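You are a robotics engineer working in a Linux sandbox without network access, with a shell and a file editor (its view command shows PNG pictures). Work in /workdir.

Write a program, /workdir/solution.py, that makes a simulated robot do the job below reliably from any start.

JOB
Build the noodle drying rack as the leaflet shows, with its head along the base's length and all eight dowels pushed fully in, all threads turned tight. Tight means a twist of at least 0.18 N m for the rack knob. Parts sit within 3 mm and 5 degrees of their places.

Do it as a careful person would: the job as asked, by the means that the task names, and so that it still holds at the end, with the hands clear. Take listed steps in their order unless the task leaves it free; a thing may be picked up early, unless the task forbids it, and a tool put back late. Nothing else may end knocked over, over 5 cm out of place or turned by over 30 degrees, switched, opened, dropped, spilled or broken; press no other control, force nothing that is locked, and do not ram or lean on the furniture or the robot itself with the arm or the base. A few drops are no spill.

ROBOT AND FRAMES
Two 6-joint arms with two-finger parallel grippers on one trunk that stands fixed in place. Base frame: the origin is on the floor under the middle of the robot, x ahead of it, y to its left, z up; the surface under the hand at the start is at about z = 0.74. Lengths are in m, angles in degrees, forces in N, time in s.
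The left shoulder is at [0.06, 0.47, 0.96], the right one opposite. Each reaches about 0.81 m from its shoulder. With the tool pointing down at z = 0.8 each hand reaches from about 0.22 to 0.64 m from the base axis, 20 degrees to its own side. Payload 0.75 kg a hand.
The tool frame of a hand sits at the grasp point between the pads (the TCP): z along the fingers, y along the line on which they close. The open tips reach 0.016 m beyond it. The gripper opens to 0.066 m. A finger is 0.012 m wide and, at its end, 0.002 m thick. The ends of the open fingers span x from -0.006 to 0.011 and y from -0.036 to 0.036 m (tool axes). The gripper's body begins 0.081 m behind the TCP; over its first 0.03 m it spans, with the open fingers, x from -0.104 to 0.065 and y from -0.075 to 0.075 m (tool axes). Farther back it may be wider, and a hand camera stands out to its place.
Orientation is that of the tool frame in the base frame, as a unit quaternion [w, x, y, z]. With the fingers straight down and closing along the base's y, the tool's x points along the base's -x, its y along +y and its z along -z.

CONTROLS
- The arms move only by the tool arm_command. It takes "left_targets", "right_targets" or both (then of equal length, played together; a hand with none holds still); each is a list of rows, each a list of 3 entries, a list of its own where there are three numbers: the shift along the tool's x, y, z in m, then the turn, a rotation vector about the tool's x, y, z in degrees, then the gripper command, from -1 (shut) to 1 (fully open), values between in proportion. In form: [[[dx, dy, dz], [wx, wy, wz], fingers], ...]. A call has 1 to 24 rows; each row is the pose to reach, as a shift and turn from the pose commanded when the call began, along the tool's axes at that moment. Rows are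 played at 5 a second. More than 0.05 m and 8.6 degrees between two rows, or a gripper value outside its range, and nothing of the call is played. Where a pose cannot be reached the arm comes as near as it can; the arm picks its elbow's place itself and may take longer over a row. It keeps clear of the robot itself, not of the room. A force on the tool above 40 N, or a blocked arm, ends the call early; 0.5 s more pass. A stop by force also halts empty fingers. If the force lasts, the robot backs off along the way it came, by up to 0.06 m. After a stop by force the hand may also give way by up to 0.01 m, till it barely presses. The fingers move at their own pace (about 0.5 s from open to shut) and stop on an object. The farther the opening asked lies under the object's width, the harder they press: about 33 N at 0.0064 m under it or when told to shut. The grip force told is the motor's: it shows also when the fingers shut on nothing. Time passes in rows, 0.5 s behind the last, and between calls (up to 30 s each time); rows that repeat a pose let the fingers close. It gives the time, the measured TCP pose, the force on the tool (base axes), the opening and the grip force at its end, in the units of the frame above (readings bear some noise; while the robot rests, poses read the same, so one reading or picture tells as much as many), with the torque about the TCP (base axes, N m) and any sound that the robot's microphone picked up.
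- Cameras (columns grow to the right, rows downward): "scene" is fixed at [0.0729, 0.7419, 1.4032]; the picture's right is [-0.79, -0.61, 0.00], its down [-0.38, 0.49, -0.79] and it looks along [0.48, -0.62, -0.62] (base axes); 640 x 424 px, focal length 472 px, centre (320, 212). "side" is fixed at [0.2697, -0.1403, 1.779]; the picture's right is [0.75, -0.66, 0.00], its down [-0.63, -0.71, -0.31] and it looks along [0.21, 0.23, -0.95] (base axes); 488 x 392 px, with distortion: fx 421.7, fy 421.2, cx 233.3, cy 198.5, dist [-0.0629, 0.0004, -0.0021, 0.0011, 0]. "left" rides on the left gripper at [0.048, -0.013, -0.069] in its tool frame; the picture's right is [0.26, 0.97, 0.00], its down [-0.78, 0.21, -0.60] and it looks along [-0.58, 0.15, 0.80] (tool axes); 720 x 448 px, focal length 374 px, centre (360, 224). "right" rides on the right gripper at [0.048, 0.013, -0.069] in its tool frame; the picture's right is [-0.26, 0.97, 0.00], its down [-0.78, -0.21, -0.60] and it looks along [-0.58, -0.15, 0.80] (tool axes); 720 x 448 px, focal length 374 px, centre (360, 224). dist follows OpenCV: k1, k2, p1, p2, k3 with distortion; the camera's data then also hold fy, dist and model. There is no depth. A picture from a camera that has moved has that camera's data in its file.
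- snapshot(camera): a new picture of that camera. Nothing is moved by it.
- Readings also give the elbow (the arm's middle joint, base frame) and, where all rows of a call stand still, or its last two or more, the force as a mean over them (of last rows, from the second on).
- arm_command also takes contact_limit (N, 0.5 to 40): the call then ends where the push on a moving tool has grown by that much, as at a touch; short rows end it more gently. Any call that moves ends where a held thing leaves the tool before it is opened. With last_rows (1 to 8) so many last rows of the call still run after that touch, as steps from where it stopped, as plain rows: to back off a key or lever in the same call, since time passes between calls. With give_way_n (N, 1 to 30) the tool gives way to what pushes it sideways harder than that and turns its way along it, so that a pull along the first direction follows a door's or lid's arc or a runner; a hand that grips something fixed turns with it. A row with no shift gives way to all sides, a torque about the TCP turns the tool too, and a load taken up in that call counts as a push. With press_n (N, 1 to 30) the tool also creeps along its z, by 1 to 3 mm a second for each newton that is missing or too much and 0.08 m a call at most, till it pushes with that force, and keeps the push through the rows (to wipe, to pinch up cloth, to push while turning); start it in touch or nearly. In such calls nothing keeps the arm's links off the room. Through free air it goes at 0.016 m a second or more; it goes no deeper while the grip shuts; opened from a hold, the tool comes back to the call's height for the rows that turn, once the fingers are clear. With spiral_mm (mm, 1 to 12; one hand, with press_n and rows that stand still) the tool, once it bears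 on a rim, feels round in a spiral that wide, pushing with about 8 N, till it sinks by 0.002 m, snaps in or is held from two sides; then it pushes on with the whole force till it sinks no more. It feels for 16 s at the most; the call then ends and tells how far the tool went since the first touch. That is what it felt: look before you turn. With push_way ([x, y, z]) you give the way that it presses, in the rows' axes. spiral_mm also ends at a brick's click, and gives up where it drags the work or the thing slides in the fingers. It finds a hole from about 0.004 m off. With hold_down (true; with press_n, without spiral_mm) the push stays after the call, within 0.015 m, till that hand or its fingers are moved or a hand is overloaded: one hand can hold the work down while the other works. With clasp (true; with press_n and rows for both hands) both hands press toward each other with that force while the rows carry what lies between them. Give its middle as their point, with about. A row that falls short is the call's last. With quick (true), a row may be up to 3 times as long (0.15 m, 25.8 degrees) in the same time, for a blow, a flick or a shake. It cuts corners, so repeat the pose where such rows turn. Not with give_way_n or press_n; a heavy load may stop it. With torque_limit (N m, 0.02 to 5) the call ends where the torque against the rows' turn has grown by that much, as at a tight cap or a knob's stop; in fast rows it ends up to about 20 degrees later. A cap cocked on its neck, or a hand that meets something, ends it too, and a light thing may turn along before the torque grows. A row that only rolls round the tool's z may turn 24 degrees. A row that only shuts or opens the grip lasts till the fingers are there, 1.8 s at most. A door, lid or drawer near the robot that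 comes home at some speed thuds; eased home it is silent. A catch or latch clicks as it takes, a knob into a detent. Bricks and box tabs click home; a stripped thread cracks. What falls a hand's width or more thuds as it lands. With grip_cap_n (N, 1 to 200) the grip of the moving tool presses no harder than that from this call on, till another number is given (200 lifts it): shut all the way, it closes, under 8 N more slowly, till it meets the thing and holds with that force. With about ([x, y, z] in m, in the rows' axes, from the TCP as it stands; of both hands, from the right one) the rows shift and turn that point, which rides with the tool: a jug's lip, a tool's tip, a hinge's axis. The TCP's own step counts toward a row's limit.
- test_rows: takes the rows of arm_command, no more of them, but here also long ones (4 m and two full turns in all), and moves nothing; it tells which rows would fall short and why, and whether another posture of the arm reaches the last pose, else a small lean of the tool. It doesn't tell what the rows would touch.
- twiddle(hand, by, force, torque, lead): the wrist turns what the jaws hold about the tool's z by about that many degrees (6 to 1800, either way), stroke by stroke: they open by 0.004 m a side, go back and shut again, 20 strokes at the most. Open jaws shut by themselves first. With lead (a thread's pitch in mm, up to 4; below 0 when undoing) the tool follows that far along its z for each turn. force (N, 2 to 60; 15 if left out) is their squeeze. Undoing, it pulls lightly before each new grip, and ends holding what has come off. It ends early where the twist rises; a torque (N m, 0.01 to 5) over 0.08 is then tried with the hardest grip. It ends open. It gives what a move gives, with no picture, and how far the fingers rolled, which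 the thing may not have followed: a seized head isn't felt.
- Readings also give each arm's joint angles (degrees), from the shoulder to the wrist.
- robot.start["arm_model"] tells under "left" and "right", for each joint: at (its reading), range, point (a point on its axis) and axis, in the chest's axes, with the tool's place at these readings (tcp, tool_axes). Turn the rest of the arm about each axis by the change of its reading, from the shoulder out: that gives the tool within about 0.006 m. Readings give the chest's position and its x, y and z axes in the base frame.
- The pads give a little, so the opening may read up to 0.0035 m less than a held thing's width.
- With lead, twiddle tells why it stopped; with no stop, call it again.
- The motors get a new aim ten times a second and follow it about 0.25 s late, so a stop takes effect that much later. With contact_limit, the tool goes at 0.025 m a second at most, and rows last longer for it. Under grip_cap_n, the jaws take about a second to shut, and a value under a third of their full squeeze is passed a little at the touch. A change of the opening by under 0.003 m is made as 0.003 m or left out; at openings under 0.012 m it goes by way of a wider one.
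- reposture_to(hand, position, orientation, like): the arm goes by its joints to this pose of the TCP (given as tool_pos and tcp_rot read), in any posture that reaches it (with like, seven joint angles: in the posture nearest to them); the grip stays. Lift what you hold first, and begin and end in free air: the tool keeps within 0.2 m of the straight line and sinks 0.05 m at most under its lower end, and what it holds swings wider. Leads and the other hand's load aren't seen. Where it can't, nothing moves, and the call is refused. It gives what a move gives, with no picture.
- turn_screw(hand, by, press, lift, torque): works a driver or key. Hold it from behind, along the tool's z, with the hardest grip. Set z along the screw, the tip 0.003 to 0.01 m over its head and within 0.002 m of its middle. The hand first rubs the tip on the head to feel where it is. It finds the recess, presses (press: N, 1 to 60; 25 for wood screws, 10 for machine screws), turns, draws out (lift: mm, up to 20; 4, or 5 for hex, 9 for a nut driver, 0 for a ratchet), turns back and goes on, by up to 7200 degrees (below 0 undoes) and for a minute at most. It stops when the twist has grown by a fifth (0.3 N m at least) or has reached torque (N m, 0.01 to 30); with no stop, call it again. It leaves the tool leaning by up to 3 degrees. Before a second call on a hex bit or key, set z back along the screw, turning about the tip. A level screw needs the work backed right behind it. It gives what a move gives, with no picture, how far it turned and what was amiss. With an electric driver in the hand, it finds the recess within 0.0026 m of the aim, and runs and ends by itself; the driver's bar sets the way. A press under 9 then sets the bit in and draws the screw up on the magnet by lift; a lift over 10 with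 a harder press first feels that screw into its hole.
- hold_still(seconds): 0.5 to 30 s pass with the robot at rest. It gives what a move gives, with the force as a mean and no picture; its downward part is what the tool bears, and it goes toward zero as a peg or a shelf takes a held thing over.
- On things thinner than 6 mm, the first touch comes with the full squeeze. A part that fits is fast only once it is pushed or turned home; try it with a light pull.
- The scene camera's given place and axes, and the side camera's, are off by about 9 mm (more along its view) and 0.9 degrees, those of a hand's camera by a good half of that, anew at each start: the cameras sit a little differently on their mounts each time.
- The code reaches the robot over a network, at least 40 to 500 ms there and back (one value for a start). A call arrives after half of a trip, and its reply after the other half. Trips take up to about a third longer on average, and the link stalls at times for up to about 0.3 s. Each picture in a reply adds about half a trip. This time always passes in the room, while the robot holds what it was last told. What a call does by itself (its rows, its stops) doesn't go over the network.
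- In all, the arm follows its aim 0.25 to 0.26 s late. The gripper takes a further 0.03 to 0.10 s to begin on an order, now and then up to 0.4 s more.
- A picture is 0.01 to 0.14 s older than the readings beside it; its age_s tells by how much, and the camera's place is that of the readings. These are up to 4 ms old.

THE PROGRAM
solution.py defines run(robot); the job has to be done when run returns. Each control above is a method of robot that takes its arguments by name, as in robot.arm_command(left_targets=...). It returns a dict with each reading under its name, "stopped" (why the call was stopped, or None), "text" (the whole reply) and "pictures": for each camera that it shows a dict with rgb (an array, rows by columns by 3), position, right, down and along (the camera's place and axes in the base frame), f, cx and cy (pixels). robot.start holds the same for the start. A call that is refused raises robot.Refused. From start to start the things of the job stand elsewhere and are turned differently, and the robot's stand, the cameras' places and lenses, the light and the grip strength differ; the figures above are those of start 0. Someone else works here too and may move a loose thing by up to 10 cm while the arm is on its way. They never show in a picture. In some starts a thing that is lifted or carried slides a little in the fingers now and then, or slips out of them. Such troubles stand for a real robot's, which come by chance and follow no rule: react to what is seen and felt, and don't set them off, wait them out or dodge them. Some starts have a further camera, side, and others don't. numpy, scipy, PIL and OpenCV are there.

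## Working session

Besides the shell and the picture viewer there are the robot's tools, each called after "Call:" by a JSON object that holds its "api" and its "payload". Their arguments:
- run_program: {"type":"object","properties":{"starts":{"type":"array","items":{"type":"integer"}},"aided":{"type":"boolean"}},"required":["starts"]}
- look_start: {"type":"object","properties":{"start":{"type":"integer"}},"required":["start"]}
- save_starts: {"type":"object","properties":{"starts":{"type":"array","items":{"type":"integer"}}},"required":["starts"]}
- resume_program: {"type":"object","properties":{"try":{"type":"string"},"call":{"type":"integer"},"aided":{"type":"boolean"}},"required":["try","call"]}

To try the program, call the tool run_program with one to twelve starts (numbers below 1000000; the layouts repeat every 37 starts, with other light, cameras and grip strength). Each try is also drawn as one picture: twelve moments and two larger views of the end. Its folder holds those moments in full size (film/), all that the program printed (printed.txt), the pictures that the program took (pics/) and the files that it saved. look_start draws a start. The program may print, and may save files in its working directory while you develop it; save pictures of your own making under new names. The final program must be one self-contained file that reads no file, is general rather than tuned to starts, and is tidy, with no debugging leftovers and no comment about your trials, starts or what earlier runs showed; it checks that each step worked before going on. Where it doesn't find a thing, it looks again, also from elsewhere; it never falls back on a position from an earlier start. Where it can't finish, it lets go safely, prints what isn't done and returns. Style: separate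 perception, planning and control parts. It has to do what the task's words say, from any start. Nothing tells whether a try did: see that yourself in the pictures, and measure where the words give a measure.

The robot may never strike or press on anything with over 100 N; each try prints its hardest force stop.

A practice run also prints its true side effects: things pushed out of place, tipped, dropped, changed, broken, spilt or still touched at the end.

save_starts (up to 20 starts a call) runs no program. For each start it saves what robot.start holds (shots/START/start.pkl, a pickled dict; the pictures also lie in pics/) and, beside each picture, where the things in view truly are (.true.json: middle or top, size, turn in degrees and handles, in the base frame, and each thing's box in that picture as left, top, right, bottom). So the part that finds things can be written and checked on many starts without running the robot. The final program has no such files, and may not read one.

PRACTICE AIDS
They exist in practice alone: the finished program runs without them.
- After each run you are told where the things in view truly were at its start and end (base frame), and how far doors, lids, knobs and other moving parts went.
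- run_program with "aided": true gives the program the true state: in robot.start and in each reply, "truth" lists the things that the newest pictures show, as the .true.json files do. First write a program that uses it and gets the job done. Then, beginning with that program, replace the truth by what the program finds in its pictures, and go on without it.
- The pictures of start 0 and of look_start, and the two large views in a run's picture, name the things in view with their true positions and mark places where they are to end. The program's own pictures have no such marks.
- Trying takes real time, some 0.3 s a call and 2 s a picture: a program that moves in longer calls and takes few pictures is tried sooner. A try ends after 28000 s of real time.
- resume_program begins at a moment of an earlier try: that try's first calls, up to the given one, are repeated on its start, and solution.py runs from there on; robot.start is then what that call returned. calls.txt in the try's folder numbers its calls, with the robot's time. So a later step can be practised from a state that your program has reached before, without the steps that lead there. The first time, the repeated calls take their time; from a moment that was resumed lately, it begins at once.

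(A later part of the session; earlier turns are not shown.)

```bash
cd /workdir/dev; cat src/f_control.py
```

```text
# ================================================================================ control

class Stopped(Trouble):
    """The robot ended a move early."""


class Link:
    """Passes calls to the robot and keeps its latest readings."""

    def __init__(self, robot):
        self.robot, self.readings = robot, robot.start

    def call(self, name, **arguments):
        try:
            reply = getattr(self.robot, name)(**arguments)
        except self.robot.Refused as refusal:
            raise Trouble(f'the robot refused {name}: {refusal}') from refusal
        if 'left_tool_pos' in reply:
            self.readings = reply
        return reply


class Arm:
    """One arm. Joint angles and poses are the calibrated ones, unless they are called motor
    angles or aims."""
    STIFFNESS = np.array([2.55, 4.0, 5.5, 1.45, 2.7, 0.165])

    def __init__(self, link, side):
        self.link, self.side = link, side
        self.kin = Kinematics(link.robot.start, side)
        self.offsets, self.mount = np.zeros(6), CAMERA_MOUNT[side]
        self.opening, self.aim, self.trim = FULL_GAP, None, np.zeros(6)

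    def reading(self, name):
        return self.link.readings[f'{self.side}_{name}']

    def motors(self):
        told = np.array(self.reading('joint angles'))[Kinematics.USED]
        w, x, y, z = self.reading('tcp_rot')
        fine = self.kin.inverse(pose(Rotation.from_quat([x, y, z, w]).as_matrix(), self.reading('tool_pos')), told)
        return fine if np.abs(fine - told).max() < 1 else told

    def joints(self):
        return self.motors() + self.offsets

    def tool(self):
        return self.kin.forward(self.joints())

    def gap(self):
        return self.reading('finger_gap')

    def hand(self):
        return [(hand_shape(self.gap()), self.tool())]

    def grips(self, width):
        return width - 0.0065 < self.gap() < width + 0.003

    def picture(self):
        return self.link.call('snapshot', camera=self.side)['pictures'][self.side]

    def solve(self, T, near=None):
        q = self.kin.inverse(T, self.joints() if near is None else near)
        if self.kin.room(q - self.offsets) < -2:
            raise NoPlan(f'the {self.side} arm cannot reach a pose that it needs')
        return q

    def aim_for(self, q, way=0, force=np.zeros(3)):
        """The aim that brings the soft joints to q against sag and friction, moving each the
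        given way (-1 to 1), with the TCP exerting a force."""
        overhang = self.kin.overhang(q)
        sag = np.array([0, -0.13 - 1.52 * overhang, -0.34, 0, 0, 0]) + self.trim
        friction = np.array([0.155, 0.48 + 0.76 * overhang, 0.38, 0.18, 0.17, 0.14])
        torques = np.degrees(self.kin.jacobian(q)[:, :3] @ force)
        return q - self.offsets + sag + way * friction + torques / self.STIFFNESS

    def go_by_joints(self, aim):
        T = self.kin.forward(aim)
        x, y, z, w = Rotation.from_matrix(T[:3, :3]).as_quat().tolist()
        self.link.call('reposture_to', hand=self.side, position=T[:3, 3].tolist(), orientation=[w, x, y, z],
                       like=np.insert(aim, 2, 0).tolist())
        self.aim = aim

    def anchor(self):
        """Rows count from the commanded pose, which no reading tells: this sets it."""
        self.go_by_joints(self.aim_for(self.joints()))

    def spaced(self, aims):
        """The aims, with more between them where a row would be too long. A stretched arm goes
        slowly, as its motors would take a quick start for a blow."""
        out, last = [], self.aim
        for aim in aims:
            pace = np.clip((min(last[2], aim[2]) - 15) / 50, 0.4, 1)
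            for count in range(1, 200):
                steps = np.linspace(last, aim, count + 1)
                d = difference(self.kin.forward(steps[1:]), self.kin.forward(steps[:-1]))
                only_roll = np.abs(aim - last)[:5].max() < 1e-6
                step = np.abs(aim - last).max() / count
                if step < 22 if only_roll else max(
                        norm(d[:, :3]).max() / 0.042, norm(d[:, 3:]).max() / 8, step / 12) < pace:
                    break
            out += list(steps[1:])
            last = aim
        return out

    def rows(self, aims):
        steps = inv(self.kin.forward(self.aim)) @ self.kin.forward(aims)
        fingers = float(np.clip(2 * self.opening / FULL_GAP - 1, -1, 1))
        return [[D[:3, 3].tolist(), rotvec(D[:3, :3]).tolist(), fingers] for D in steps]

    def send(self, aims, **options):
        aims = self.spaced(aims)
        for i in range(0, len(aims), 24):
            command({self: aims[i:i + 24]}, **options)

    def follow(self, path, in_touch=False, pause=0, force=np.zeros(3)):
        """Moves through joint angles, then eases the aim so that the joints rest at the last.
        In free air, what the joints fall short trims later aims."""
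        before = last = self.joints()
        way, aims = np.zeros(6), []
        for q in path:
            moved = np.abs(q - last) > 0.03
            way, last = np.where(moved, np.sign(q - last), way), np.where(moved, q, last)
            aims += [self.aim_for(q, way, force)] * (1 + pause)
        self.send(aims + [aims[-1]] * (3 - pause) + [self.aim_for(path[-1], 0.3 * way, force)])
        short = path[-1] - self.joints()
        if not in_touch and np.abs(short).max() < 2.5:
            gain = 0.4 + 0.03 * min(np.abs(path[-1] - before).max(), 10)
            self.trim = np.clip(self.trim + gain * np.clip(short, -0.8, 0.8) * np.abs(way), -1.5, 1.5)

    def travel(self, route):
        """Follows corner postures through free air. Rows can stick where the wrist is nearly
        straight, so such a stretch is made by the joints."""
        done = 0
        for i, steps in enumerate(np.linspace([self.joints(), *route[:-1]], route, 60, axis=1)):
            stretch = steps[np.abs(steps[:, 4]) < 8]
            if len(stretch):
                self.follow([*route[done:i], stretch[0]], pause=2)
                with suppress(Trouble):
                    self.go_by_joints(self.aim_for(stretch[-1]))
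                done = i
        self.follow(route[done:], pause=2)

    def straight(self, T, step=0.02):
        """Joint angles along the straight way to a pose."""
        q, here = self.joints(), self.tool()
        d = difference(T, here)
        count = int(max(norm(d[:3]) / step, norm(d[3:]) / min(6, 300 * step))) + 1
        path = []
        for i in range(count):
            q = self.solve(nudged(here, d * (i + 1) / count), q)
            path.append(q)
        return path

    def glide(self, T, step=0.02, in_touch=False):
        self.follow(self.straight(T, step), in_touch)

    def short_of(self, T):
        return T[:3, 3] - self.tool()[:3, 3]

    def settle(self, T, tolerance=0.0006, step=0.01, loose=np.zeros(3)):
        """Goes to a pose and corrects till it is there; along `loose` it may be further off.
        A nearly stretched arm comes to rest less exactly, so the tolerance widens by and by."""
        for allowed in np.r_[tolerance * np.linspace(1, 1.65, 9), tolerance + np.linspace(0.0015, 0.004, 6)]:
            d = difference(T, self.tool())
            miss = d[:3] - np.clip(d[:3] @ loose, -0.0022, 0.0022) * loose
            if max(norm(miss), norm(d[3:]) / 1000) < allowed:
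                return
            self.glide(T, step)
        raise Trouble(f'the {self.side} hand does not get to its place')

    def relax(self):
        """Stops pressing on whatever the hand touches."""
        aim = self.aim_for(self.joints())
        self.send([(self.aim + aim) / 2, aim, aim])

    def set_opening(self, opening):
        self.opening = opening
        self.send([self.aim] * 3)

    def rolled(self):
        """The last joint's angle, counted clockwise as seen along the fingers."""
        return self.kin.sense * self.motors()[5]

    def roll(self, angle, pace=20, **options):
        """Turns the last joint alone to such an angle, by `pace` degrees a row."""
        goal = np.r_[self.aim[:5], self.kin.sense * angle]
        count = int(abs(goal[5] - self.aim[5]) / pace) + 1
        self.send([*np.linspace(self.aim, goal, count + 1)[1:], goal, goal], **options)

    def twist(self):
        """The torque that resists a clockwise roll."""
        return -self.tool()[:3, 2] @ self.reading('ft_torque')


def command(aims, **options):
    """Plays lists of aims, one for each arm given."""
    link = next(iter(aims)).link
    reply = link.call('arm_command', **{f'{arm.side}_targets': arm.rows(aims[arm]) for arm in aims}, **options)
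    for arm in aims:
        arm.aim = aims[arm][-1]
    astray = 'out of reach' in reply['text'] or any(np.abs(arm.motors() - arm.aim).max() > 20 for arm in aims)
    if reply['stopped'] or astray:
        for arm in aims:
            arm.anchor()
        if reply['stopped']:
            raise Stopped(f"a move was stopped: {reply['stopped']}")
        raise Trouble('an arm did not follow its rows')


def drag(arm, tools):
    """Takes something that rubs on the table through tool poses. The hand presses it down a
    little and makes up for the lag as it goes."""
    path, lag = [arm.joints()], np.zeros(6)
    for tool in tools[1:]:
        path.append(arm.solve(tool, path[-1]))
    for stretch in np.array_split(path[1:], len(path) // 5 + 1) + [np.array(path[-1:])]:
        arm.follow(stretch + lag, in_touch=True, pause=1, force=-3 * EZ)
        lag = np.clip(lag + 0.7 * (stretch[-1] - arm.joints()), -2.5, 2.5)


def wiggle(arm, radius):
    """Presses down lightly and circles, so that a part that has caught on a rim slides in."""
    here = arm.tool()
    circles = [nudged(here, np.r_[radius * spin(2, angle)[:, 0], 0, 0, 600 * radius * np.sin(np.radians(angle / 2))])
               for angle in range(0, 721, 60)]
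    arm.follow([arm.solve(T) for T in (*circles, here)], in_touch=True, force=-6 * EZ)


def press_between(pusher, backer, way, travel, entry):
    """One hand pushes along `way` by about `travel`, till it meets a firm stop, while the other
    holds against it. The force rises in small steps, equal on both sides, and each hand is steered
    to stay on its line. Over the `entry` part of the travel the force stays so low that the
    fingers cannot slide. Tells whether it met a stop at all."""
    arms, signs = (pusher, backer), (1, -1)
    starts = [arm.tool() for arm in arms]
    steering, force, balance, closed = np.zeros((2, 6)), 0.0, 0.0, 0.0

    def aims(share):
        goals = [arm.solve(T) for arm, T in zip(arms, (shifted(starts[0], closed * way), starts[1]))]
        ahead = np.clip(20 * (pusher.solve(shifted(pusher.tool(), 0.002 * way)) - pusher.joints()), -1, 1)
        return [arm.aim_for(q, share * ahead * (sign > 0), share * (sign * force - balance) * way) + share * steer
                for arm, q, sign, steer in zip(arms, goals, signs, steering)]

    for _ in range(40):
        shorts = np.array([difference(start, arm.tool()) for arm, start in zip(arms, starts)])
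        along = shorts[:, :3] @ way
        gained, closed = along[1] - along[0] - closed, along[1] - along[0]
        most = 9 if closed < entry else 18 if closed < travel - 0.003 else 12
        if gained < 0.0015 and force >= most or closed > travel + (0.006 if force >= 9 else 0.02):
            break
        if gained < 0.0015:
            force += 3
        balance -= 200 * (along[1] + gained / 2)
        shorts[:, :3] -= np.outer(along, way)
        steering += [0.5 * np.linalg.lstsq(arm.kin.jacobian(arm.joints()).T, short, 1e-6)[0]
                     for arm, short in zip(arms, shorts)]
        steering = np.clip(steering, -1.5, 1.5)
        command({arm: [(arm.aim + aim) / 2, aim, aim] for arm, aim in zip(arms, aims(1))})
    command(dict(zip(arms, zip(*[aims(share) for share in (0.8, 0.6, 0.4, 0.2, 0, 0)]))))
    return force >= 9


def regrip(arm, q, opening, angle):
    """Opens the fingers, rolls the hand to an angle and grips again at the posture q, pressing
    down a little so that a thread takes."""
    def bear_down(force):
        arm.send([np.r_[arm.aim_for(q, 0, -force * EZ)[:5], arm.aim[5]]] * 3)

    bear_down(0)
    arm.set_opening(opening)
    arm.roll(angle)
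    arm.trim[:5] += 0.3 * (q - arm.joints())[:5]
    bear_down(0)
    arm.set_opening(0)
    bear_down(5)


def unscrew(arm, q, opening):
    """Turns what lies between the fingers anticlockwise by three strokes."""
    for _ in range(3):
        regrip(arm, q, opening, 140)
        arm.roll(-150, 10)


def screw_down(arm, q, opening):
    """Turns what lies between the fingers clockwise, stroke by stroke, till it begins to resist."""
    for _ in range(10):
        regrip(arm, q, opening, -150)
        try:
            arm.roll(140, 6.5, torque_limit=0.17)
        except Stopped:
            return
    raise Trouble('the thread does not take')


def screw_tight(arm, q, opening):
    """Turns it on in small steps till the twist is well above what is asked, the wrist's own
    friction taken off. The pads may first slide off the knob's lobes into its hollows."""
    for start in (-12, -27, 3):
        regrip(arm, q, opening, start)
        while arm.rolled() < start + 55 and arm.grips(GRIPS[KNOB].width + 0.002):
            asked = arm.rolled() + 3.5
            arm.roll(asked)
            if arm.twist() > 2 * TIGHT_TWIST or asked - arm.rolled() > 3:
                return arm.roll(arm.rolled())
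    raise Trouble('the knob does not get tight')
```

```bash
cd /workdir/dev; cat src/g_job.py
```

```text
# ================================================================================ the job

class Job:
    """The steps of the leaflet. Each can be taken up again after a trouble."""
    MIDDLE = np.array([0.5, 0.0, TABLE_Z + 0.02])
    SIDE_PLACES = ((0.37, 0.2), (0.38, 0.38), (0.57, 0.36), (0.58, 0.2))

    def __init__(self, robot):
        link = Link(robot)
        self.arms = [Arm(link, side) for side in ('left', 'right')]
        self.cameras = {arm: Camera(arm) for arm in self.arms}
        self.world = World(self.arms)
        self.overviews = {arm: [] for arm in self.arms}
        self.doubted = []

    # ---------------------------------------------------------------- getting about

    def travel(self, arm, goal):
        self.check_holds()
        if not self.world.held(arm):
            arm.opening = FULL_GAP
        clearance = Clearance(arm, self.world, max(arm.opening, arm.gap()))
        arm.travel(plan_route(arm, clearance, goal))

    def go(self, arm, tool):
        self.travel(arm, arm.solve(tool, np.zeros(6)))

    def park(self, arm):
        if np.abs(arm.joints() - park_posture(arm)).max() > 6:
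            self.travel(arm, park_posture(arm))

    def park_all(self):
        for arm in sorted(self.arms, key=lambda arm: -arm.tool()[2, 3]):
            self.park(arm)

    def check_holds(self):
        for arm in self.arms:
            thing = self.world.held(arm)
            if thing and not arm.grips(GRIPS[thing.shape].width):
                self.world.lose(thing)
                raise Trouble(f'the {thing.name} slipped out of the {arm.side} hand')

    # ---------------------------------------------------------------- looking

    def look_over(self, arm, centre, count):
        """Views of a point of the table from postures that have not been used yet."""
        self.park(self.world.other(arm))
        views = []
        for q in plan_overviews(arm, self.world, np.array(centre), count, self.overviews[arm]):
            self.overviews[arm].append(q)
            self.travel(arm, q)
            views.append(self.cameras[arm].view())
        return views

    def look_to_the_side(self, arm):
        side = np.sign(arm.kin.shoulder[1])
        return [view for x, y in self.SIDE_PLACES for view in self.look_over(arm, (x, side * y, TABLE_Z), 1)]

    def find_base(self):
        for arm in self.arms * 3:
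            for view in self.look_over(arm, self.MIDDLE, 1):
                for _, T in likely_poses([view], BASE, count=1, least=0.55):
                    return T
        raise Trouble('the base is not to be seen')

    def survey(self):
        """Calibrates the arms and their cameras on the base, and finds all the things."""
        world = self.world
        world.things, world.fitted, world.lost = [], [], []
        for arm in self.arms:
            arm.anchor()
        self.park_all()
        centre, central, views = self.find_base()[:3, 3], [], []
        for arm in self.arms:
            central += self.look_over(arm, centre, 6)
            views += self.look_to_the_side(arm)
        views += central
        rough = [found for view in central for found in likely_poses([view], BASE, count=1)]
        for _, T in sorted(rough, key=lambda found: -found[0])[:3]:
            base = Thing(BASE, T)
            calibrate_on(world, central, [base], 0.02, 3)
            if calibrate_on(world, central, [base], 0.003, 0.5):
                break
        else:
            raise Trouble('the pictures of the base do not agree')
        for view in views:
            view.relocate()
        world.place(BASE, base.T)
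        world.fitted.append(world.one(BASE))
        find_missing(world, views)
        calibrate_on(world, views, world.all(BASE, HEAD, POST), 0.002, 0.3)
        world.front = table_front(views, world.scenery())

    def find_all(self):
        """Looks for what is missing: first where it was last, then all over the table."""
        world = self.world
        free = [arm for arm in self.arms if not world.held(arm)]
        for wide in (False, False, True, True):
            views = []
            for place in {tuple(thing.T[:2, 3].round(1)) for thing in world.lost}:
                arm = min(free, key=lambda arm: norm(arm.kin.shoulder[:2] - place))
                views += self.look_over(arm, (*place, TABLE_Z), 3)
            for arm in free if wide and world.keep_out() else ():
                views += self.look_over(arm, self.MIDDLE, 2) + self.look_to_the_side(arm)
            if views:
                find_missing(world, views)
        if world.keep_out():
            raise Trouble('not to be seen: ' + ', '.join(shape.name for shape in world.COUNTS if world.missing(shape)))

    def watch(self, arm, centre, subjects, across, earlier=()):
        """A close view of things around a point, across some directions and the earlier views."""
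        sights = [unit(centre - view.T[:3, 3]) for view in earlier]
        self.travel(arm, plan_close_view(arm, self.world, centre, subjects, [*across, *sights]))
        return self.cameras[arm].view()

    def locate(self, views, things, hands=()):
        """Updates things from close views. The first must show, or it counts as lost."""
        bodies = measure(self.world, views, things, hands)
        if not bodies[0].confirmed():
            self.world.lose(things[0])
            raise Trouble(f'the {things[0].name} is not where it was')
        for thing, body in list(zip(things, bodies))[::-1]:
            if body.confirmed():
                self.world.move(thing, body.T)
        return bodies

    # ---------------------------------------------------------------- taking and putting down

    def close_on(self, grasp):
        arm, thing = grasp.arm, grasp.thing
        self.park(self.world.other(arm))
        self.go(arm, backed(thing.T @ grasp.turn @ grasp.hold, STAND_OFF))
        for _ in range(3):
            self.locate([self.cameras[arm].view()], self.world.company(thing))
            tool = thing.T @ grasp.turn @ grasp.hold
            if norm(arm.short_of(backed(tool, STAND_OFF))) < 0.008:
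                break
            arm.glide(backed(tool, STAND_OFF))
        try:
            self.pinch(arm, tool, grasp.grip, thing)
        except Trouble:
            self.world.lose(thing)
            raise

    def pinch(self, arm, tool, grip, thing):
        """Moves the opened fingers in, to a tool pose, and shuts them on a thing."""
        try:
            arm.opening = grip.opening
            for goal, tolerance, step, loose in ((backed(tool, 0.03), 0.0012, 0.01, 1), (tool, 0.001, 0.006, 0)):
                arm.settle(goal, tolerance, step, loose * tool[:3, 2])
                if thing not in self.world.fitted:
                    self.check_unmoved(arm, thing)
            arm.set_opening(0)
            if not arm.grips(grip.width):
                raise Trouble(f'the fingers did not close on the {thing.name}')
        except Trouble:
            self.withdraw(arm, grip.opening)
            raise

    def check_unmoved(self, arm, thing):
        """A thing may be moved while a hand comes. These last views are poor, so they raise a
        doubt about each thing only once."""
        if thing not in self.doubted:
            body, = measure(self.world, [self.cameras[arm].view()], [thing], self.world.other(arm).hand())
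            if not body.unmoved():
                self.doubted.append(thing)
                raise Trouble(f'the {thing.name} seems to have been moved')

    def take(self, grasp):
        self.close_on(grasp)
        grasp.thing.holder, grasp.thing.local = grasp.arm, inv(grasp.hold)
        grasp.arm.glide(plan_lift(self.world, grasp.arm), 0.012)
        self.check_holds()

    def withdraw(self, arm, opening):
        arm.relax()
        arm.set_opening(opening)
        self.draw_back(arm)

    @staticmethod
    def draw_back(arm):
        for distance in (0.06, 0.04, 0.02):
            with suppress(NoPlan):
                return arm.glide(backed(arm.tool(), distance), 0.012)

    def let_go(self, thing):
        arm = thing.holder
        thing.hand_over(None)
        self.withdraw(arm, GRIPS[thing.shape].opening)

    def set_aside(self, thing, seat=None, reserved=()):
        """Puts a thing on a free spot of the table from which it can be taken to its seat."""
        grasp, spot = plan_spot(self.world, thing, seat, reserved)
        arm = grasp.arm
        if not thing.holder:
            self.take(grasp)
        self.park(self.world.other(arm))
        self.go(arm, shifted(spot, LIFT) @ inv(thing.local))
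        arm.settle(shifted(spot, 0.012 * EZ) @ inv(thing.local), 0.002)
        arm.glide(shifted(spot, -0.003 * EZ) @ inv(thing.local), 0.003, in_touch=True)
        self.check_holds()
        self.let_go(thing)
        thing.T = levelled(thing.T, MIDDLE_HEIGHT[thing.shape])

    def slide(self, thing, grasp, way):
        """Moves a thing over the table by taking the part that is grasped along a way."""
        world, arm, height = self.world, grasp.arm, MIDDLE_HEIGHT[thing.shape]
        self.close_on(grasp)
        hold, tools = inv(thing.T) @ arm.tool(), way @ grasp.turn @ grasp.hold
        with suppress(Trouble):
            drag(arm, shifted(tools, (arm.tool()[2, 3] - tools[0, 2, 3]) * EZ))
        world.move(thing, levelled(arm.tool() @ inv(hold), height))
        self.withdraw(arm, FULL_GAP)
        self.park(arm)
        views, parts = self.look_over(arm, thing.T[:3, 3], 2), world.company(thing)
        world.move(thing, search(views, thing.shape, thing.T, lying_doubt(0.012, 6), world.scenery(parts)))
        self.locate(views, parts)
        world.move(thing, levelled(thing.T, height))

    def fetch(self, part, seat):
        """Gets a part into a hand so that it can be fitted."""
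        if part.shape is HEAD and not part.holder and least_pick_cost(self.world, part) == np.inf:
            self.slide(part, *plan_pull(self.world, part, seat))
        try:
            grasp = plan_turn(self.world, part, seat) if part.holder else plan_grasp(self.world, part, seat)
        except NoPlan:
            self.set_aside(part, seat)
            grasp = plan_grasp(self.world, part, seat)
        if not part.holder:
            self.take(grasp)

    # ---------------------------------------------------------------- fitting

    def present(self, part, seat, looks):
        """Holds a part before its seat and measures both, with so many looks by the other hand or,
        if need be, two more."""
        world, arm = self.world, part.holder
        part.local = part.local @ inv(plan_turn(world, part, seat))
        self.go(arm, seat.place(seat.hover) @ inv(part.local))
        views, centre = [self.cameras[arm].view()], seat.leading_end(seat.hover - 0.015)
        for _ in range(looks + 2):
            views.append(self.watch(world.other(arm), centre, [part, seat.parent], [seat.way], views))
            self.check_holds()
            if len(views) > looks:
                body = self.locate(views, [seat.parent, part], arm.hand())[1]
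                if body.confirmed() and body.ends_found(0.35):
                    return
        self.set_aside(part, seat)
        world.lose(part)
        raise Trouble(f'the {part.name} is not seen well in the hand')

    def line_up(self, part, seat):
        part.holder.settle(seat.aim(seat.hover) @ inv(part.local), 0.002)
        part.holder.settle(seat.aim(seat.depth + 0.004) @ inv(part.local), step=0.005, loose=seat.way)

    def advance(self, part, seat, short, wiggles=()):
        """Moves a part in till it is so far short of home, and wiggles it where it catches."""
        part.holder.glide(seat.aim(short) @ inv(part.local), 0.003, in_touch=True)
        for radius in wiggles:
            self.check_holds()
            if seat.offset(part.T)[0] > max(short, 0) + 0.0025:
                wiggle(part.holder, radius)
        self.check_holds()

    def back_out(self, part, seat):
        seat.misses += 1
        part.holder.glide(seat.place(seat.hover) @ inv(part.local), 0.004, in_touch=True)

    def inspect(self, seat, part, views):
        """How far the part is short of home and off its way, by the pictures."""
        parent, body = measure(self.world, views, [seat.parent, part])
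        if parent.confirmed():
            self.world.move(seat.parent, parent.T)
        if not body.confirmed():
            return None
        part.T = body.T
        return seat.offset(part.T)

    def fit_part(self, seat):
        """Fits the post, the head or the knob, which all slide into place."""
        part = self.world.one(seat.shape)
        self.fetch(part, seat)
        arm = part.holder
        self.present(part, seat, 2)
        slack = max(0.003, seat.depth / 4)
        try:
            self.line_up(part, seat)
            self.check_unmoved(self.world.other(arm), seat.parent)
            for short, enough in ((seat.depth - 0.007, seat.depth - 0.004), (-0.003, slack)):
                self.advance(part, seat, short, (0.002, 0.004, 0.006))
                if seat.offset(part.T)[0] > enough:
                    raise Trouble(f'the {part.name} did not go in')
        except Trouble:
            if part.holder:
                self.back_out(part, seat)
            raise
        self.let_go(part)
        offset = self.inspect(seat, part, [self.cameras[arm].view() for arm in (self.world.other(arm), arm)])
        if offset is None:
            self.world.lose(part)
        if offset is None or offset[0] > slack or offset[1] > 0.007:
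            raise Trouble(f'the {part.name} is not in its place')
        self.world.put_in(part, seat)

    def bring_within_reach(self):
        """Slides the base, by its post, to where the arms can do the rest."""
        world, base = self.world, self.world.one(BASE)
        for slides_made in range(6):
            base.T = nearest_turn(base.T, HALF_TURNS, np.eye(4))
            world.one(POST).T = base.T @ POST_ON_BASE
            way, in_the_way = plan_station(world, 1.5 + 0.7 * slides_made)
            if way is None:
                return
            head = Thing(HEAD, way[-1] @ POST_ON_BASE @ HEAD_ON_POST)
            seats = {HEAD: head_seat(Thing(POST, way[-1] @ POST_ON_BASE)), KNOB: knob_seat(head)}
            for part in in_the_way:
                with suppress(NoPlan):
                    self.set_aside(part, seats[part.shape], [Thing(BASE, T) for T in way[::2]])
            grasp, way = plan_base_slide(world, way)
            if not grasp:
                raise NoPlan('no hand can slide the base')
            self.slide(base, grasp, way)
        raise Trouble('the base does not get to its place')

    def twist_knob(self, twist, off_axis=0.0):
        """Lets a hand twist the knob, with the pads so far to the side of its axis."""
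        head, knob, opening = self.world.one(HEAD), self.world.one(KNOB), GRIPS[KNOB].opening
        arm = min(self.arms, key=lambda arm: twisting_cost(arm, head.T))
        self.park(self.world.other(arm))
        self.go(arm, before_knob(arm, head.T))
        self.locate([self.cameras[arm].view()], [head, knob])
        tool = over_knob(arm, head.T) @ pose(p=-off_axis * EX)
        arm.opening = opening
        try:
            arm.settle(backed(over_knob(arm, head.T, 8), 0.03), 0.0015)
            arm.settle(tool, 0.0008, 0.006)
            twist(arm, arm.solve(tool), opening - 0.005)
        finally:
            arm.relax()
            arm.set_opening(opening)
            arm.roll(0)
            arm.glide(before_knob(arm, head.T), 0.008)
        return arm

    def tighten_knob(self, seat):
        """Screws the knob down, then tight. If it resists before it is down, it has jammed and is undone."""
        world, knob = self.world, self.world.one(KNOB)
        arm = self.twist_knob(screw_down)
        knob.T = seat.place(-THREAD_TRAVEL / 2)
        view = self.watch(world.other(arm), seat.leading_end(), [knob, seat.parent], [seat.way] * 2)
        offset = self.inspect(seat, knob, [view, self.cameras[arm].view()])
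        if offset is None:
            raise Trouble('the knob is not seen well')
        if offset[0] > 0.002 - THREAD_TRAVEL:
            self.twist_knob(unscrew)
            raise Trouble('the knob jammed on its thread')
        knob.T = seat.place(-THREAD_TRAVEL)
        self.twist_knob(screw_tight, PAD_MIDDLE)

    @contextmanager
    def backed_up(self, backer, seat):
        """Keeps a hand's fingertips against the head, opposite a seat."""
        choice = plan_backing(self.world, backer, seat)
        self.go(backer, shifted(backed(backing_poses(seat)[choice], 0.04), 0.02 * seat.way))
        head, = measure(self.world, [self.cameras[backer].view()], [seat.parent], self.world.other(backer).hand())
        if not head.confirmed():
            raise Trouble(f'the {backer.side} hand does not see the head')
        tool = head.T @ inv(seat.parent.T) @ backing_poses(seat)[choice]
        backer.opening = BACKING_OPENING
        try:
            backer.settle(shifted(tool, 0.007 * seat.way), 0.002)
            backer.settle(tool, 0.001, 0.003)
            yield
        finally:
            backer.glide(shifted(backed(backer.tool(), 0.045), 0.005 * seat.way), 0.01)

    def push_in(self, dowel, seat):
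        """Pushes a dowel home, with the other hand holding against it. The hand lets go only if
        it gets there; if not, it draws the dowel back. One that has left the fingers may still stick."""
        arm, backer, grip = dowel.holder, self.world.other(dowel.holder), GRIPS[DOWEL]
        backing = backer.tool()

        def short():
            return seat.offset(dowel.T)[0] - backer.short_of(backing) @ seat.way

        try:
            if short() > seat.depth:
                self.line_up(dowel, seat)
                self.advance(dowel, seat, seat.depth - 0.005)
            for _ in range(4):
                before = short()
                stopped = press_between(arm, backer, seat.way, before, before - seat.depth + 0.007)
                if not 0.005 < short() < before - 0.002:
                    break
            if short() > 0.005 or not stopped:
                raise Trouble('the dowel did not go into its hole')
        except Trouble:
            if arm.grips(grip.width):
                self.back_out(dowel, seat)
                raise
        self.world.put_in(dowel, seat)
        arm.set_opening(grip.opening)

    def push_again(self, arm, seat):
        """Takes hold of the dowel that sticks in a seat and pushes it further."""
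        dowel, grip = seat.part, GRIPS[DOWEL]
        self.go(arm, backed(dowel.T @ grip.holds[0], 0.04))
        with self.backed_up(self.world.other(arm), seat):
            self.pinch(arm, dowel.T @ grip.holds[0], grip, dowel)
            self.world.take_out(seat)
            dowel.hand_over(arm)
            self.push_in(dowel, seat)
        self.draw_back(arm)

    def check_dowel(self, arm, seat):
        """Tells whether the dowel that sticks in a seat is fully in. It takes two views that
        agree to say that it is not."""
        world, dowel, views, shorts = self.world, seat.part, [], []
        self.park(world.other(arm))
        for _ in range(5):
            views.append(self.watch(arm, seat.place(0.025)[:3, 3], [dowel, seat.parent], [seat.way] * 3, views))
            self.locate(views[-1:], [seat.parent])
            short = stand_out(world, views[-1], seat)
            if short is None:
                continue
            if short < 0.0012 or any(abs(short - earlier) < 0.002 for earlier in shorts):
                dowel.T = seat.place(max(short, 0))
                return short < 0.0012
            shorts.append(short)
        if shorts:
            raise Trouble("the dowel's end is not seen well")
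        world.take_out(seat)
        world.lose(dowel)
        raise Trouble('the dowel does not stick in its hole')

    def fit_dowel(self, seat, later_seats):
        world = self.world
        arm = next(arm for arm in self.arms if arm.side in seat.sides)
        if not seat.part:
            held = [dowel for dowel in world.all(DOWEL) if dowel.holder]
            dowel = held[0] if held else plan_dowels(world, [seat, *later_seats])[1]
            self.fetch(dowel, seat)
            self.present(dowel, seat, 1)
            with self.backed_up(world.other(arm), seat):
                self.push_in(dowel, seat)
            self.draw_back(arm)
        if not self.check_dowel(arm, seat):
            self.push_again(arm, seat)
            if not self.check_dowel(arm, seat):
                raise Trouble('the dowel is not fully in')

    # ---------------------------------------------------------------- the order of work

    def steps(self):
        world = self.world
        yield 'looking over the table', self.survey
        yield 'finding all parts', self.find_all
        seat = post_seat(world.one(BASE))
        yield 'the post into the base', lambda: self.fit_part(seat)
        yield 'the base within reach', self.bring_within_reach
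        seat = head_seat(world.one(POST))
        yield 'the head onto the post', lambda: self.fit_part(seat)
        seat = knob_seat(world.one(HEAD))
        yield 'the knob onto the stud', lambda: self.fit_part(seat)
        yield 'the knob tight', lambda: self.tighten_knob(seat)
        orders = [[dowel_seat(world.one(HEAD), face, along) for face, along in product(faces, HOLES_ALONG_HEAD)]
                  for faces in ((1, -1), (-1, 1))]
        seats = min(orders, key=lambda seats: plan_dowels(world, seats)[0])
        for i, seat in enumerate(seats):
            yield seat.name, lambda: self.fit_dowel(seat, seats[i + 1:])
        for seat in seats[-2::-1]:
            yield f'a last look at {seat.name}', lambda: self.fit_dowel(seat, [])
        yield 'the hands clear', self.park_all

    def give_up(self):
        """Puts down what the hands hold and takes them out of the way."""
        for arm in self.arms * 2:
            with suppress(Trouble):
                self.check_holds()
                if self.world.held(arm):
                    self.set_aside(self.world.held(arm))
            with suppress(Trouble):
                self.park(arm)

    def run(self):
        for name, step in self.steps():
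            for _ in range(7):
                with suppress(Trouble):
                    self.check_holds()
                try:
                    if self.world.lost:
                        self.find_all()
                    step()
                    break
                except Trouble as trouble:
                    print(f'{name}: {trouble}')
            else:
                self.give_up()
                print(f'Not done: {name} and all that follows it.')
                return
        print('The rack is built.')


def run(robot):
    Job(robot).run()
```

```bash
cd /workdir/dev; sed -n 1,330p src/e_planning.py
```

```text
# ================================================================================ planning

class Kinematics:
    """A six-joint arm with a spherical wrist, measured from the robot's arm model."""
    USED = [0, 1, 3, 4, 5, 6]
    STRAIGHTEST_ELBOW = 19.0

    def __init__(self, start, side):
        model = start['arm_model'][side]
        chest = np.array(start['chest position'])
        points = np.array(model['point'])[self.USED] + chest
        upper = points[2] - points[1]
        self.shoulder = points[1]
        self.sense = np.sign(model['axis'][0][2])
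        self.upper, self.fore = norm(upper), norm(points[4] - points[2])
        self.hand = norm(np.array(model['tcp']) + chest - points[4])
        ahead = spin(2, self.sense * model['at'][0]) @ EX
        self.crank = np.degrees(np.arctan2(upper @ ahead, upper[2])) - model['at'][1]
        self.limits = np.array(model['range'], float)[self.USED]
        self.limits[2] = self.STRAIGHTEST_ELBOW, 150.0

    def chain(self, q):
        """The tool's pose, the elbow and the wrist."""
        q = np.moveaxis(np.asarray(q, float), -1, 0)
        waist = spin(2, self.sense * q[0])
        elbow = self.shoulder + self.upper * (waist @ spin(1, q[1] + self.crank))[..., 2]
        R = waist @ spin(1, q[1] + q[2])
        wrist = elbow + self.fore * R[..., 2]
        R = R @ spin(2, self.sense * q[3]) @ spin(1, q[4]) @ spin(2, self.sense * q[5])
        return pose(R, wrist + self.hand * R[..., 2]), elbow, wrist

    def forward(self, q):
        return self.chain(q)[0]

    def inverse(self, T, near=np.zeros(6)):
        """Joint angles for tool poses, with the wrist turned as `near` has it. For a pose that
        is too far the arm is stretched straight, which lies outside the limits."""
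        w = T[..., :3, 3] - self.hand * T[..., :3, 2] - self.shoulder
        cosine = np.clip((dot(w, w) - self.upper ** 2 - self.fore ** 2) / (2 * self.upper * self.fore), -1, 1)
        bend = np.arccos(cosine)
        lift = np.arctan2(norm(w[..., :2]), w[..., 2]) - np.arctan2(
            self.fore * np.sin(bend), self.upper + self.fore * cosine)
        M = np.swapaxes(spin(2, bearing(w)) @ spin(1, np.degrees(lift + bend)), -1, -2) @ T[..., :3, :3]
        twist = wrap(self.sense * bearing(M[..., :2, 2]) - near[3])
        flip = np.abs(twist) > 90
        roll = self.sense * bearing(M[..., 2, :2] * [-1, 1]) + 180 * flip
        return np.stack([self.sense * bearing(w), np.degrees(lift) - self.crank, np.degrees(bend) + self.crank,
                         near[3] + wrap(twist, 180), angle_between(M[..., 2], EZ) * np.where(flip, -1, 1),
                         near[5] + wrap(roll - near[5])], -1)

    def room(self, q):
        """Degrees left to the nearest joint limit."""
        return np.minimum(q - self.limits[:, 0], self.limits[:, 1] - q).min(-1)

    def strain(self, q):
        """A cost that grows toward a stretched elbow, a straight wrist and the joint limits."""
        room = self.room(q)
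        short = [(50 - q[..., 2]) / 15, (22 - np.abs(q[..., 4])) / 10, (15 - room) / 10,
                 (np.abs(q[..., 3]) - 60) / 20, (np.abs(q[..., 5]) - 110) / 50]
        return np.where(room > 2, (np.maximum(short, 0) ** 2).sum(0), np.inf)

    def jacobian(self, q):
        """The TCP's shift and turn (six columns) for a degree of each joint (six rows)."""
        return difference(self.forward(q + 0.01 * np.eye(6)), self.forward(q)) / 0.01

    def overhang(self, q):
        """A measure of the weight that the shoulder bears."""
        T, elbow, wrist = self.chain(q)
        out = spin(2, self.sense * q[0]) @ EX
        return (0.85 * elbow + 0.95 * wrist + 0.45 * T[:3, 3] - 2.25 * self.shoulder) @ out

    def balls(self, q, carried):
        """The centres and radii of spheres that cover the arm and the spheres that its tool carries."""
        T, elbow, wrist = self.chain(q)
        links = [self.shoulder + (elbow - self.shoulder) * s for s in (0.6, 0.8, 1)]
        links += [elbow + (wrist - elbow) * s for s in (0.17, 0.34, 0.51, 0.68, 0.85)]
        radii = np.r_[[0.065] * 3, [0.045] * 5, carried[:, 3]]
        return np.concatenate([np.stack(links, -2), apply(T, carried[:, :3])], -2), radii


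DECK = ((-0.5, -0.7, 0.0), (0.19, 0.7, 0.85))
PILLAR = ((-0.5, -0.2, 0.0), (0.0, 0.2, 2.0))
SIDE_BOUNDS = [((-1, 0.73, 0), (2, 2, 2)), ((-1, -2, 0), (2, -0.73, 2))]


class Clearance:
    """Tells for joint angles how far an arm, with its load, stays from everything else."""
    FAR = 0.045

    def __init__(self, arm, world, gap=None, loaded=True, alone=False):
        self.kin = arm.kin
        self.carried = self.cover(arm, world, gap, loaded)
        boxes = [(np.eye(4), box) for box in (DECK, PILLAR, *SIDE_BOUNDS, *world.keep_out())]
        boxes += [(inv(thing.T), box) for thing in world.things if thing.holder is None for box in thing.shape.boxes]
        self.frames = np.array([frame for frame, _ in boxes])
        corners = np.array([box for _, box in boxes], float)
        self.centres, self.halves = corners.mean(1), (corners[:, 1] - corners[:, 0]) / 2
        outlines = apply(inv(self.frames), self.centres[:, None] + SIGNS * self.halves[:, None])
        self.lows, self.highs = outlines.min(1), outlines.max(1)
        other = world.other(arm)
        self.other = None if alone else other.kin.balls(other.joints(), self.cover(other, world, None, True))

    @staticmethod
    def cover(arm, world, gap, loaded):
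        balls = [hand_balls(arm.gap() if gap is None else gap, arm.side)]
        for thing in world.things:
            if loaded and thing.holder is arm:
                load = thing.shape.balls()
                balls.append(np.c_[apply(thing.local, load[:, :3]), load[:, 3]])
        return np.vstack(balls)

    def lowest(self, q):
        centres, radii = self.kin.balls(np.array(q), self.carried)
        return (centres[..., 2] - radii).min()

    def __call__(self, q, floor=TABLE_Z):
        centres, radii = self.kin.balls(np.atleast_2d(q), self.carried)
        free = np.minimum(centres[..., 2] - floor - radii, self.FAR)
        reach = radii[:, None] + self.FAR
        near = ((centres.min(0) - reach < self.highs[:, None]) & (centres.max(0) + reach > self.lows[:, None])).all(-1)
        for k in np.flatnonzero(near.any(1)):
            beyond = np.abs(apply(self.frames[k], centres[:, near[k]]) - self.centres[k]) - self.halves[k]
            apart = norm(np.maximum(beyond, 0)) + np.minimum(beyond.max(-1), 0)
            free[:, near[k]] = np.minimum(free[:, near[k]], apart - radii[near[k]])
        if self.other is not None:
            points, (others, sizes) = centres.reshape(-1, 3), self.other
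            squared = dot(points, points)[:, None] - 2 * points @ others.T + dot(others, others)
            apart = (np.sqrt(np.maximum(squared, 0)) - sizes).min(1) - 0.012
            free = np.minimum(free, apart.reshape(free.shape) - radii)
        return free.min(-1)


def rate(arm, poses, clearance=None, least=0.002, wanted=0.01):
    """A cost for each tool pose; infinite where the arm cannot take it or would touch something."""
    q = arm.kin.inverse(poses.reshape(-1, 4, 4))
    cost = arm.kin.strain(q - arm.offsets)
    usable = np.flatnonzero(np.isfinite(cost)) if clearance else []
    for i in range(0, len(usable), 200):
        k = usable[i:i + 200]
        free = clearance(q[k])
        cost[k] += np.where(free < least, np.inf, 2 * np.maximum(wanted - free, 0) / (wanted - least))
    return cost.reshape(poses.shape[:-2])


SWEEP_PER_DEGREE = np.radians([0.75, 0.75, 0.5, 0.22, 0.28, 0.13])


def ways_out(arm, q):
    """Postures in which the tool has been drawn back, raised, or both."""
    tool = arm.kin.forward(q)
    behind = unit(tool[:3, 2] * (1, 1, 0) - tool[:3, 0] * (1, 1, 0))
    back, up = grid((0, 0.05, 0.11), (0, 0.05, 0.11, 0.2))
    return arm.kin.inverse(shifted(tool, np.outer(up, EZ) - np.outer(back, behind))[1:], q)


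def plan_route(arm, clearance, goal):
    """Corner postures of a free way to the goal, found in a lazily checked road map. It stays
    above the height of loose things, since they may have been moved."""
    start, wanted = arm.joints(), 0.025
    floor = np.clip(clearance.lowest([start, goal]) - 0.012, TABLE_Z, TABLE_Z + 0.03)
    ends = clearance([start, goal], floor) - 0.003

    def free(q):
        near_ends = [end + 0.08 * norm((q - at) * SWEEP_PER_DEGREE) for end, at in zip(ends, (start, goal))]
        return clearance(q, floor) > np.minimum(np.minimum(*near_ends), wanted)

    def passable(a, b):
        return free(np.linspace(a, b, int(norm((b - a) * SWEEP_PER_DEGREE) / 0.012) + 2)).all()

    if passable(start, goal):
        return [goal]
    random = np.random.default_rng(0)
    exits = np.vstack([ways_out(arm, start), ways_out(arm, goal), park_posture(arm)])
    for count, wanted in ((30, wanted), (200, wanted), (300, wanted / 2)):
        between = start + (goal - start) * np.clip(random.uniform(-0.3, 1.3, (count, 1)), 0, 1)
        nodes = np.vstack([exits, between + random.uniform(0.1, 1.2, (count, 1)) * random.normal(
            (0, -12, 0, 0, 0, 0), (18, 15, 20, 15, 20, 15), (count, 6))])
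        nodes = np.vstack([start, goal, nodes[(arm.kin.room(nodes - arm.offsets) > 3) & free(nodes)]])
        lengths = norm((nodes[:, None] - nodes) * SWEEP_PER_DEGREE) + 0.05
        checked = set()
        for _ in range(100 + count):
            before = dijkstra(lengths, indices=1, return_predecessors=True)[1]
            if before[0] < 0:
                break
            way = [0]
            while way[-1] != 1:
                way.append(before[way[-1]])
            for a, b in zip(way, way[1:]):
                if (a, b) not in checked and not passable(nodes[a], nodes[b]):
                    lengths[[node for node in (a, b) if node > 1]] += 0.03
                    lengths[a, b] = lengths[b, a] = np.inf
                    break
                checked.add((a, b))
            else:
                return list(nodes[way[1:]])
    raise NoPlan(f'the {arm.side} arm finds no free way')


def park_posture(arm):
    return np.array([arm.kin.sense * np.sign(arm.kin.shoulder[1]) * 8, -25, 105, 0, 85, 0])


def view_poses(arm, centre, heading, dip, distance, angle, lean):
    """Tool poses from which the hand's camera sees a point, `angle` off the fingers' direction."""
    R = hand_axes(heading, 90 - dip - angle, lean)
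    sight = unit(spin(1, -angle) @ EZ - 8 * arm.mount[1, 3] * EY)
    offset = sight * np.asarray(distance)[..., None] + arm.mount[:3, 3]
    return pose(R, centre - (R @ offset[..., None])[..., 0])


def plan_overviews(arm, world, centre, count, taken=()):
    """Postures that look at a point of the table and differ, as much as they can, from one
    another and from those already taken."""
    poses = view_poses(arm, centre, *grid(np.arange(-100, 101, 20), (40, 55, 70, 85), (0.3, 0.35, 0.4),
                                          (24, 30), (-25, 0, 25)))
    q = arm.kin.inverse(poses[rate(arm, poses, Clearance(arm, world, FULL_GAP), 0.03, 0.04) < 1.5])
    if not len(q):
        return []

    def apart(others):
        return norm((q - np.array(others)[:, None]) / (0.5, 0.7, 1, 1, 1, 2))

    chosen = [] if len(taken) else [q[apart(q).mean(0).argmin()]]
    while len(chosen) < count:
        chosen.append(q[apart([*taken, *chosen]).min(0).argmax()])
    order = [arm.joints()]
    while chosen:
        order.append(chosen.pop(norm((np.array(chosen) - order[-1]) * SWEEP_PER_DEGREE).argmin()))
    return order[1:]


def plan_close_view(arm, world, centre, subjects, across, distance=0.18):
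    """A posture from which the hand's camera sees much of the subjects around a point, looking as
    squarely as it can across the given directions. The first subject should stand out from what
    is behind it, which it does not before the leaflet's drawings or before its own kind of wood."""
    poses = view_poses(arm, centre, *grid(np.arange(-135, 136, 15), (15, 25, 35, 50, 65, 80),
                                          distance * np.array([1, 1.25, 1.6]), (22,), (-20, 0, 20)))
    cameras, q = poses @ arm.mount, arm.kin.inverse(poses)
    sights = centre - cameras[:, :3, 3]
    along = (unit(sights) @ np.transpose(across)) ** 2
    cost = (rate(arm, poses) + 3 * along.sum(1) + 5 * (along > 0.88).any(1) + 2 * norm(sights) / distance
            + 1.5 * norm((q - arm.joints()) * SWEEP_PER_DEGREE))
    clearance, fingers, marks = Clearance(arm, world, FULL_GAP), hand_shape(FULL_GAP), []
    far = [thing for thing in world.things if norm(thing.T[:3, 3] - centre) > 0.25 and thing.shape is not LEAFLET]
    for subject in subjects:
        points = apply(subject.T, subject.shape.edges[:, :3])
        points = points[norm(points - centre) < 0.1]
        marks.append((points[::1 + len(points) // 30], world.scenery([subject, *far]) + world.other(arm).hand(),
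                      (OTHER, subject.shape.material) if subject is subjects[0] else ()))
    rated = [(np.inf, 0)]
    for i in np.argsort(cost)[:np.isfinite(cost).sum()]:
        if cost[i] > min(rated)[0] - 1 and len(rated) > 5:
            break
        free, eye = clearance(q[i])[0], cameras[i, :3, 3]
        if free > 0.015:
            total = cost[i] + max(0.04 - free, 0) / 0.025
            for points, scene, confusing in marks:
                local = apply(inv(cameras[i]), points)
                reached, met = cast(scene + [(fingers, poses[i])], eye, unit(points - eye))
                shown = (np.abs(local[:, :2]) < local[:, 2:] * (0.9, 0.56)).all(1) & (reached > norm(points - eye))
                total += 7 * (1 - shown.mean()) ** 2
                total += 4 * (np.isin(met, confusing) | ~shown).mean() if confusing else 0
            rated.append((total, i))
    for _, i in sorted(rated[1:])[:5]:
        with suppress(NoPlan):
            plan_route(arm, clearance, q[i])
            return q[i]
    raise NoPlan(f'the {arm.side} hand finds no place to look from')


STAND_OFF, LIFT = 0.08, 0.06 * EZ
Grasp = namedtuple('Grasp', 'cost arm thing grip turn hold')


def hold_costs(arm, grip, poses, away, world=None):
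    """The cost of each hold (last axis) on a part at each of the poses: for coming with open
    fingers, for holding it there and for taking it `away`. Without a world, only reach counts."""
    tools = poses[..., None, :, :] @ grip.holds
    near, far = world and Clearance(arm, world, grip.opening, False, True), world and Clearance(
        arm, world, FULL_GAP, False, True)
    return (rate(arm, tools, near, 0.001, 0.006) + 0.3 * rate(arm, backed(tools, STAND_OFF), far, 0.008, 0.02)
            + 0.5 * rate(arm, shifted(tools, away)))


def pick_costs(arm, thing, world, grips=GRIPS):
    """The cost of each of a thing's turns (rows) with each hold (columns)."""
    grip = grips[thing.shape]
    rolled = angle_between(grip.alike[:, :3, 2], EZ) / 40 if thing.shape is DOWEL else np.zeros(len(grip.alike))
    return hold_costs(arm, grip, thing.T @ grip.alike, LIFT, world) + grip.costs + rolled[:, None] ** 2


def least_pick_cost(world, thing):
    return min(pick_costs(arm, thing, world).min() for arm in world.arms)


def seating_costs(arm, seat, world=None):
    """The cost of each hold for bringing a part into a seat."""
    costs = hold_costs(arm, GRIPS[seat.shape], seat.place() @ seat.alike, -seat.hover * seat.way, world).min(0)
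    return costs + (0 if arm.side in seat.sides else np.inf)


def plan_grasp(world, thing, seat):
    """The best arm and hold for bringing a thing to a seat."""
    grasps, grip = [], GRIPS[thing.shape]
    for arm in world.arms:
        cost = pick_costs(arm, thing, world) + seating_costs(arm, seat, world)
        i, j = np.unravel_index(cost.argmin(), cost.shape)
        grasps.append(Grasp(cost[i, j], arm, thing, grip, grip.alike[i], grip.holds[j]))
    best = min(grasps, key=lambda grasp: grasp.cost)
    if best.cost == np.inf:
        raise NoPlan(f'no arm can both take the {thing.name} and fit it')
    return best


def plan_lift(world, arm):
    """Where a hand goes with what it has just taken: straight up or, from under something, back
    the way it came."""
    raised = shifted(arm.tool(), np.outer((0.5, 1), LIFT))
    free = np.isfinite(rate(arm, raised, Clearance(arm, world, loaded=False), 0.008)).all()
    return raised[-1] if free else backed(arm.tool(), STAND_OFF)


def fetching_cost(world, dowel, seat):
    """For taking a dowel with the arm that fits it, else by way of a free spot."""
    own, other = sorted(world.arms, key=lambda arm: arm.side not in seat.sides)
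    for toll, arm, grips in ((0, own, GRIPS), (15, other, GRIPS), (40, own, ROUGH_GRIPS), (40, other, ROUGH_GRIPS)):
        cost = pick_costs(arm, dowel, world, grips).min()
        if cost < 15 + toll:
            return toll + cost
    return 100
```

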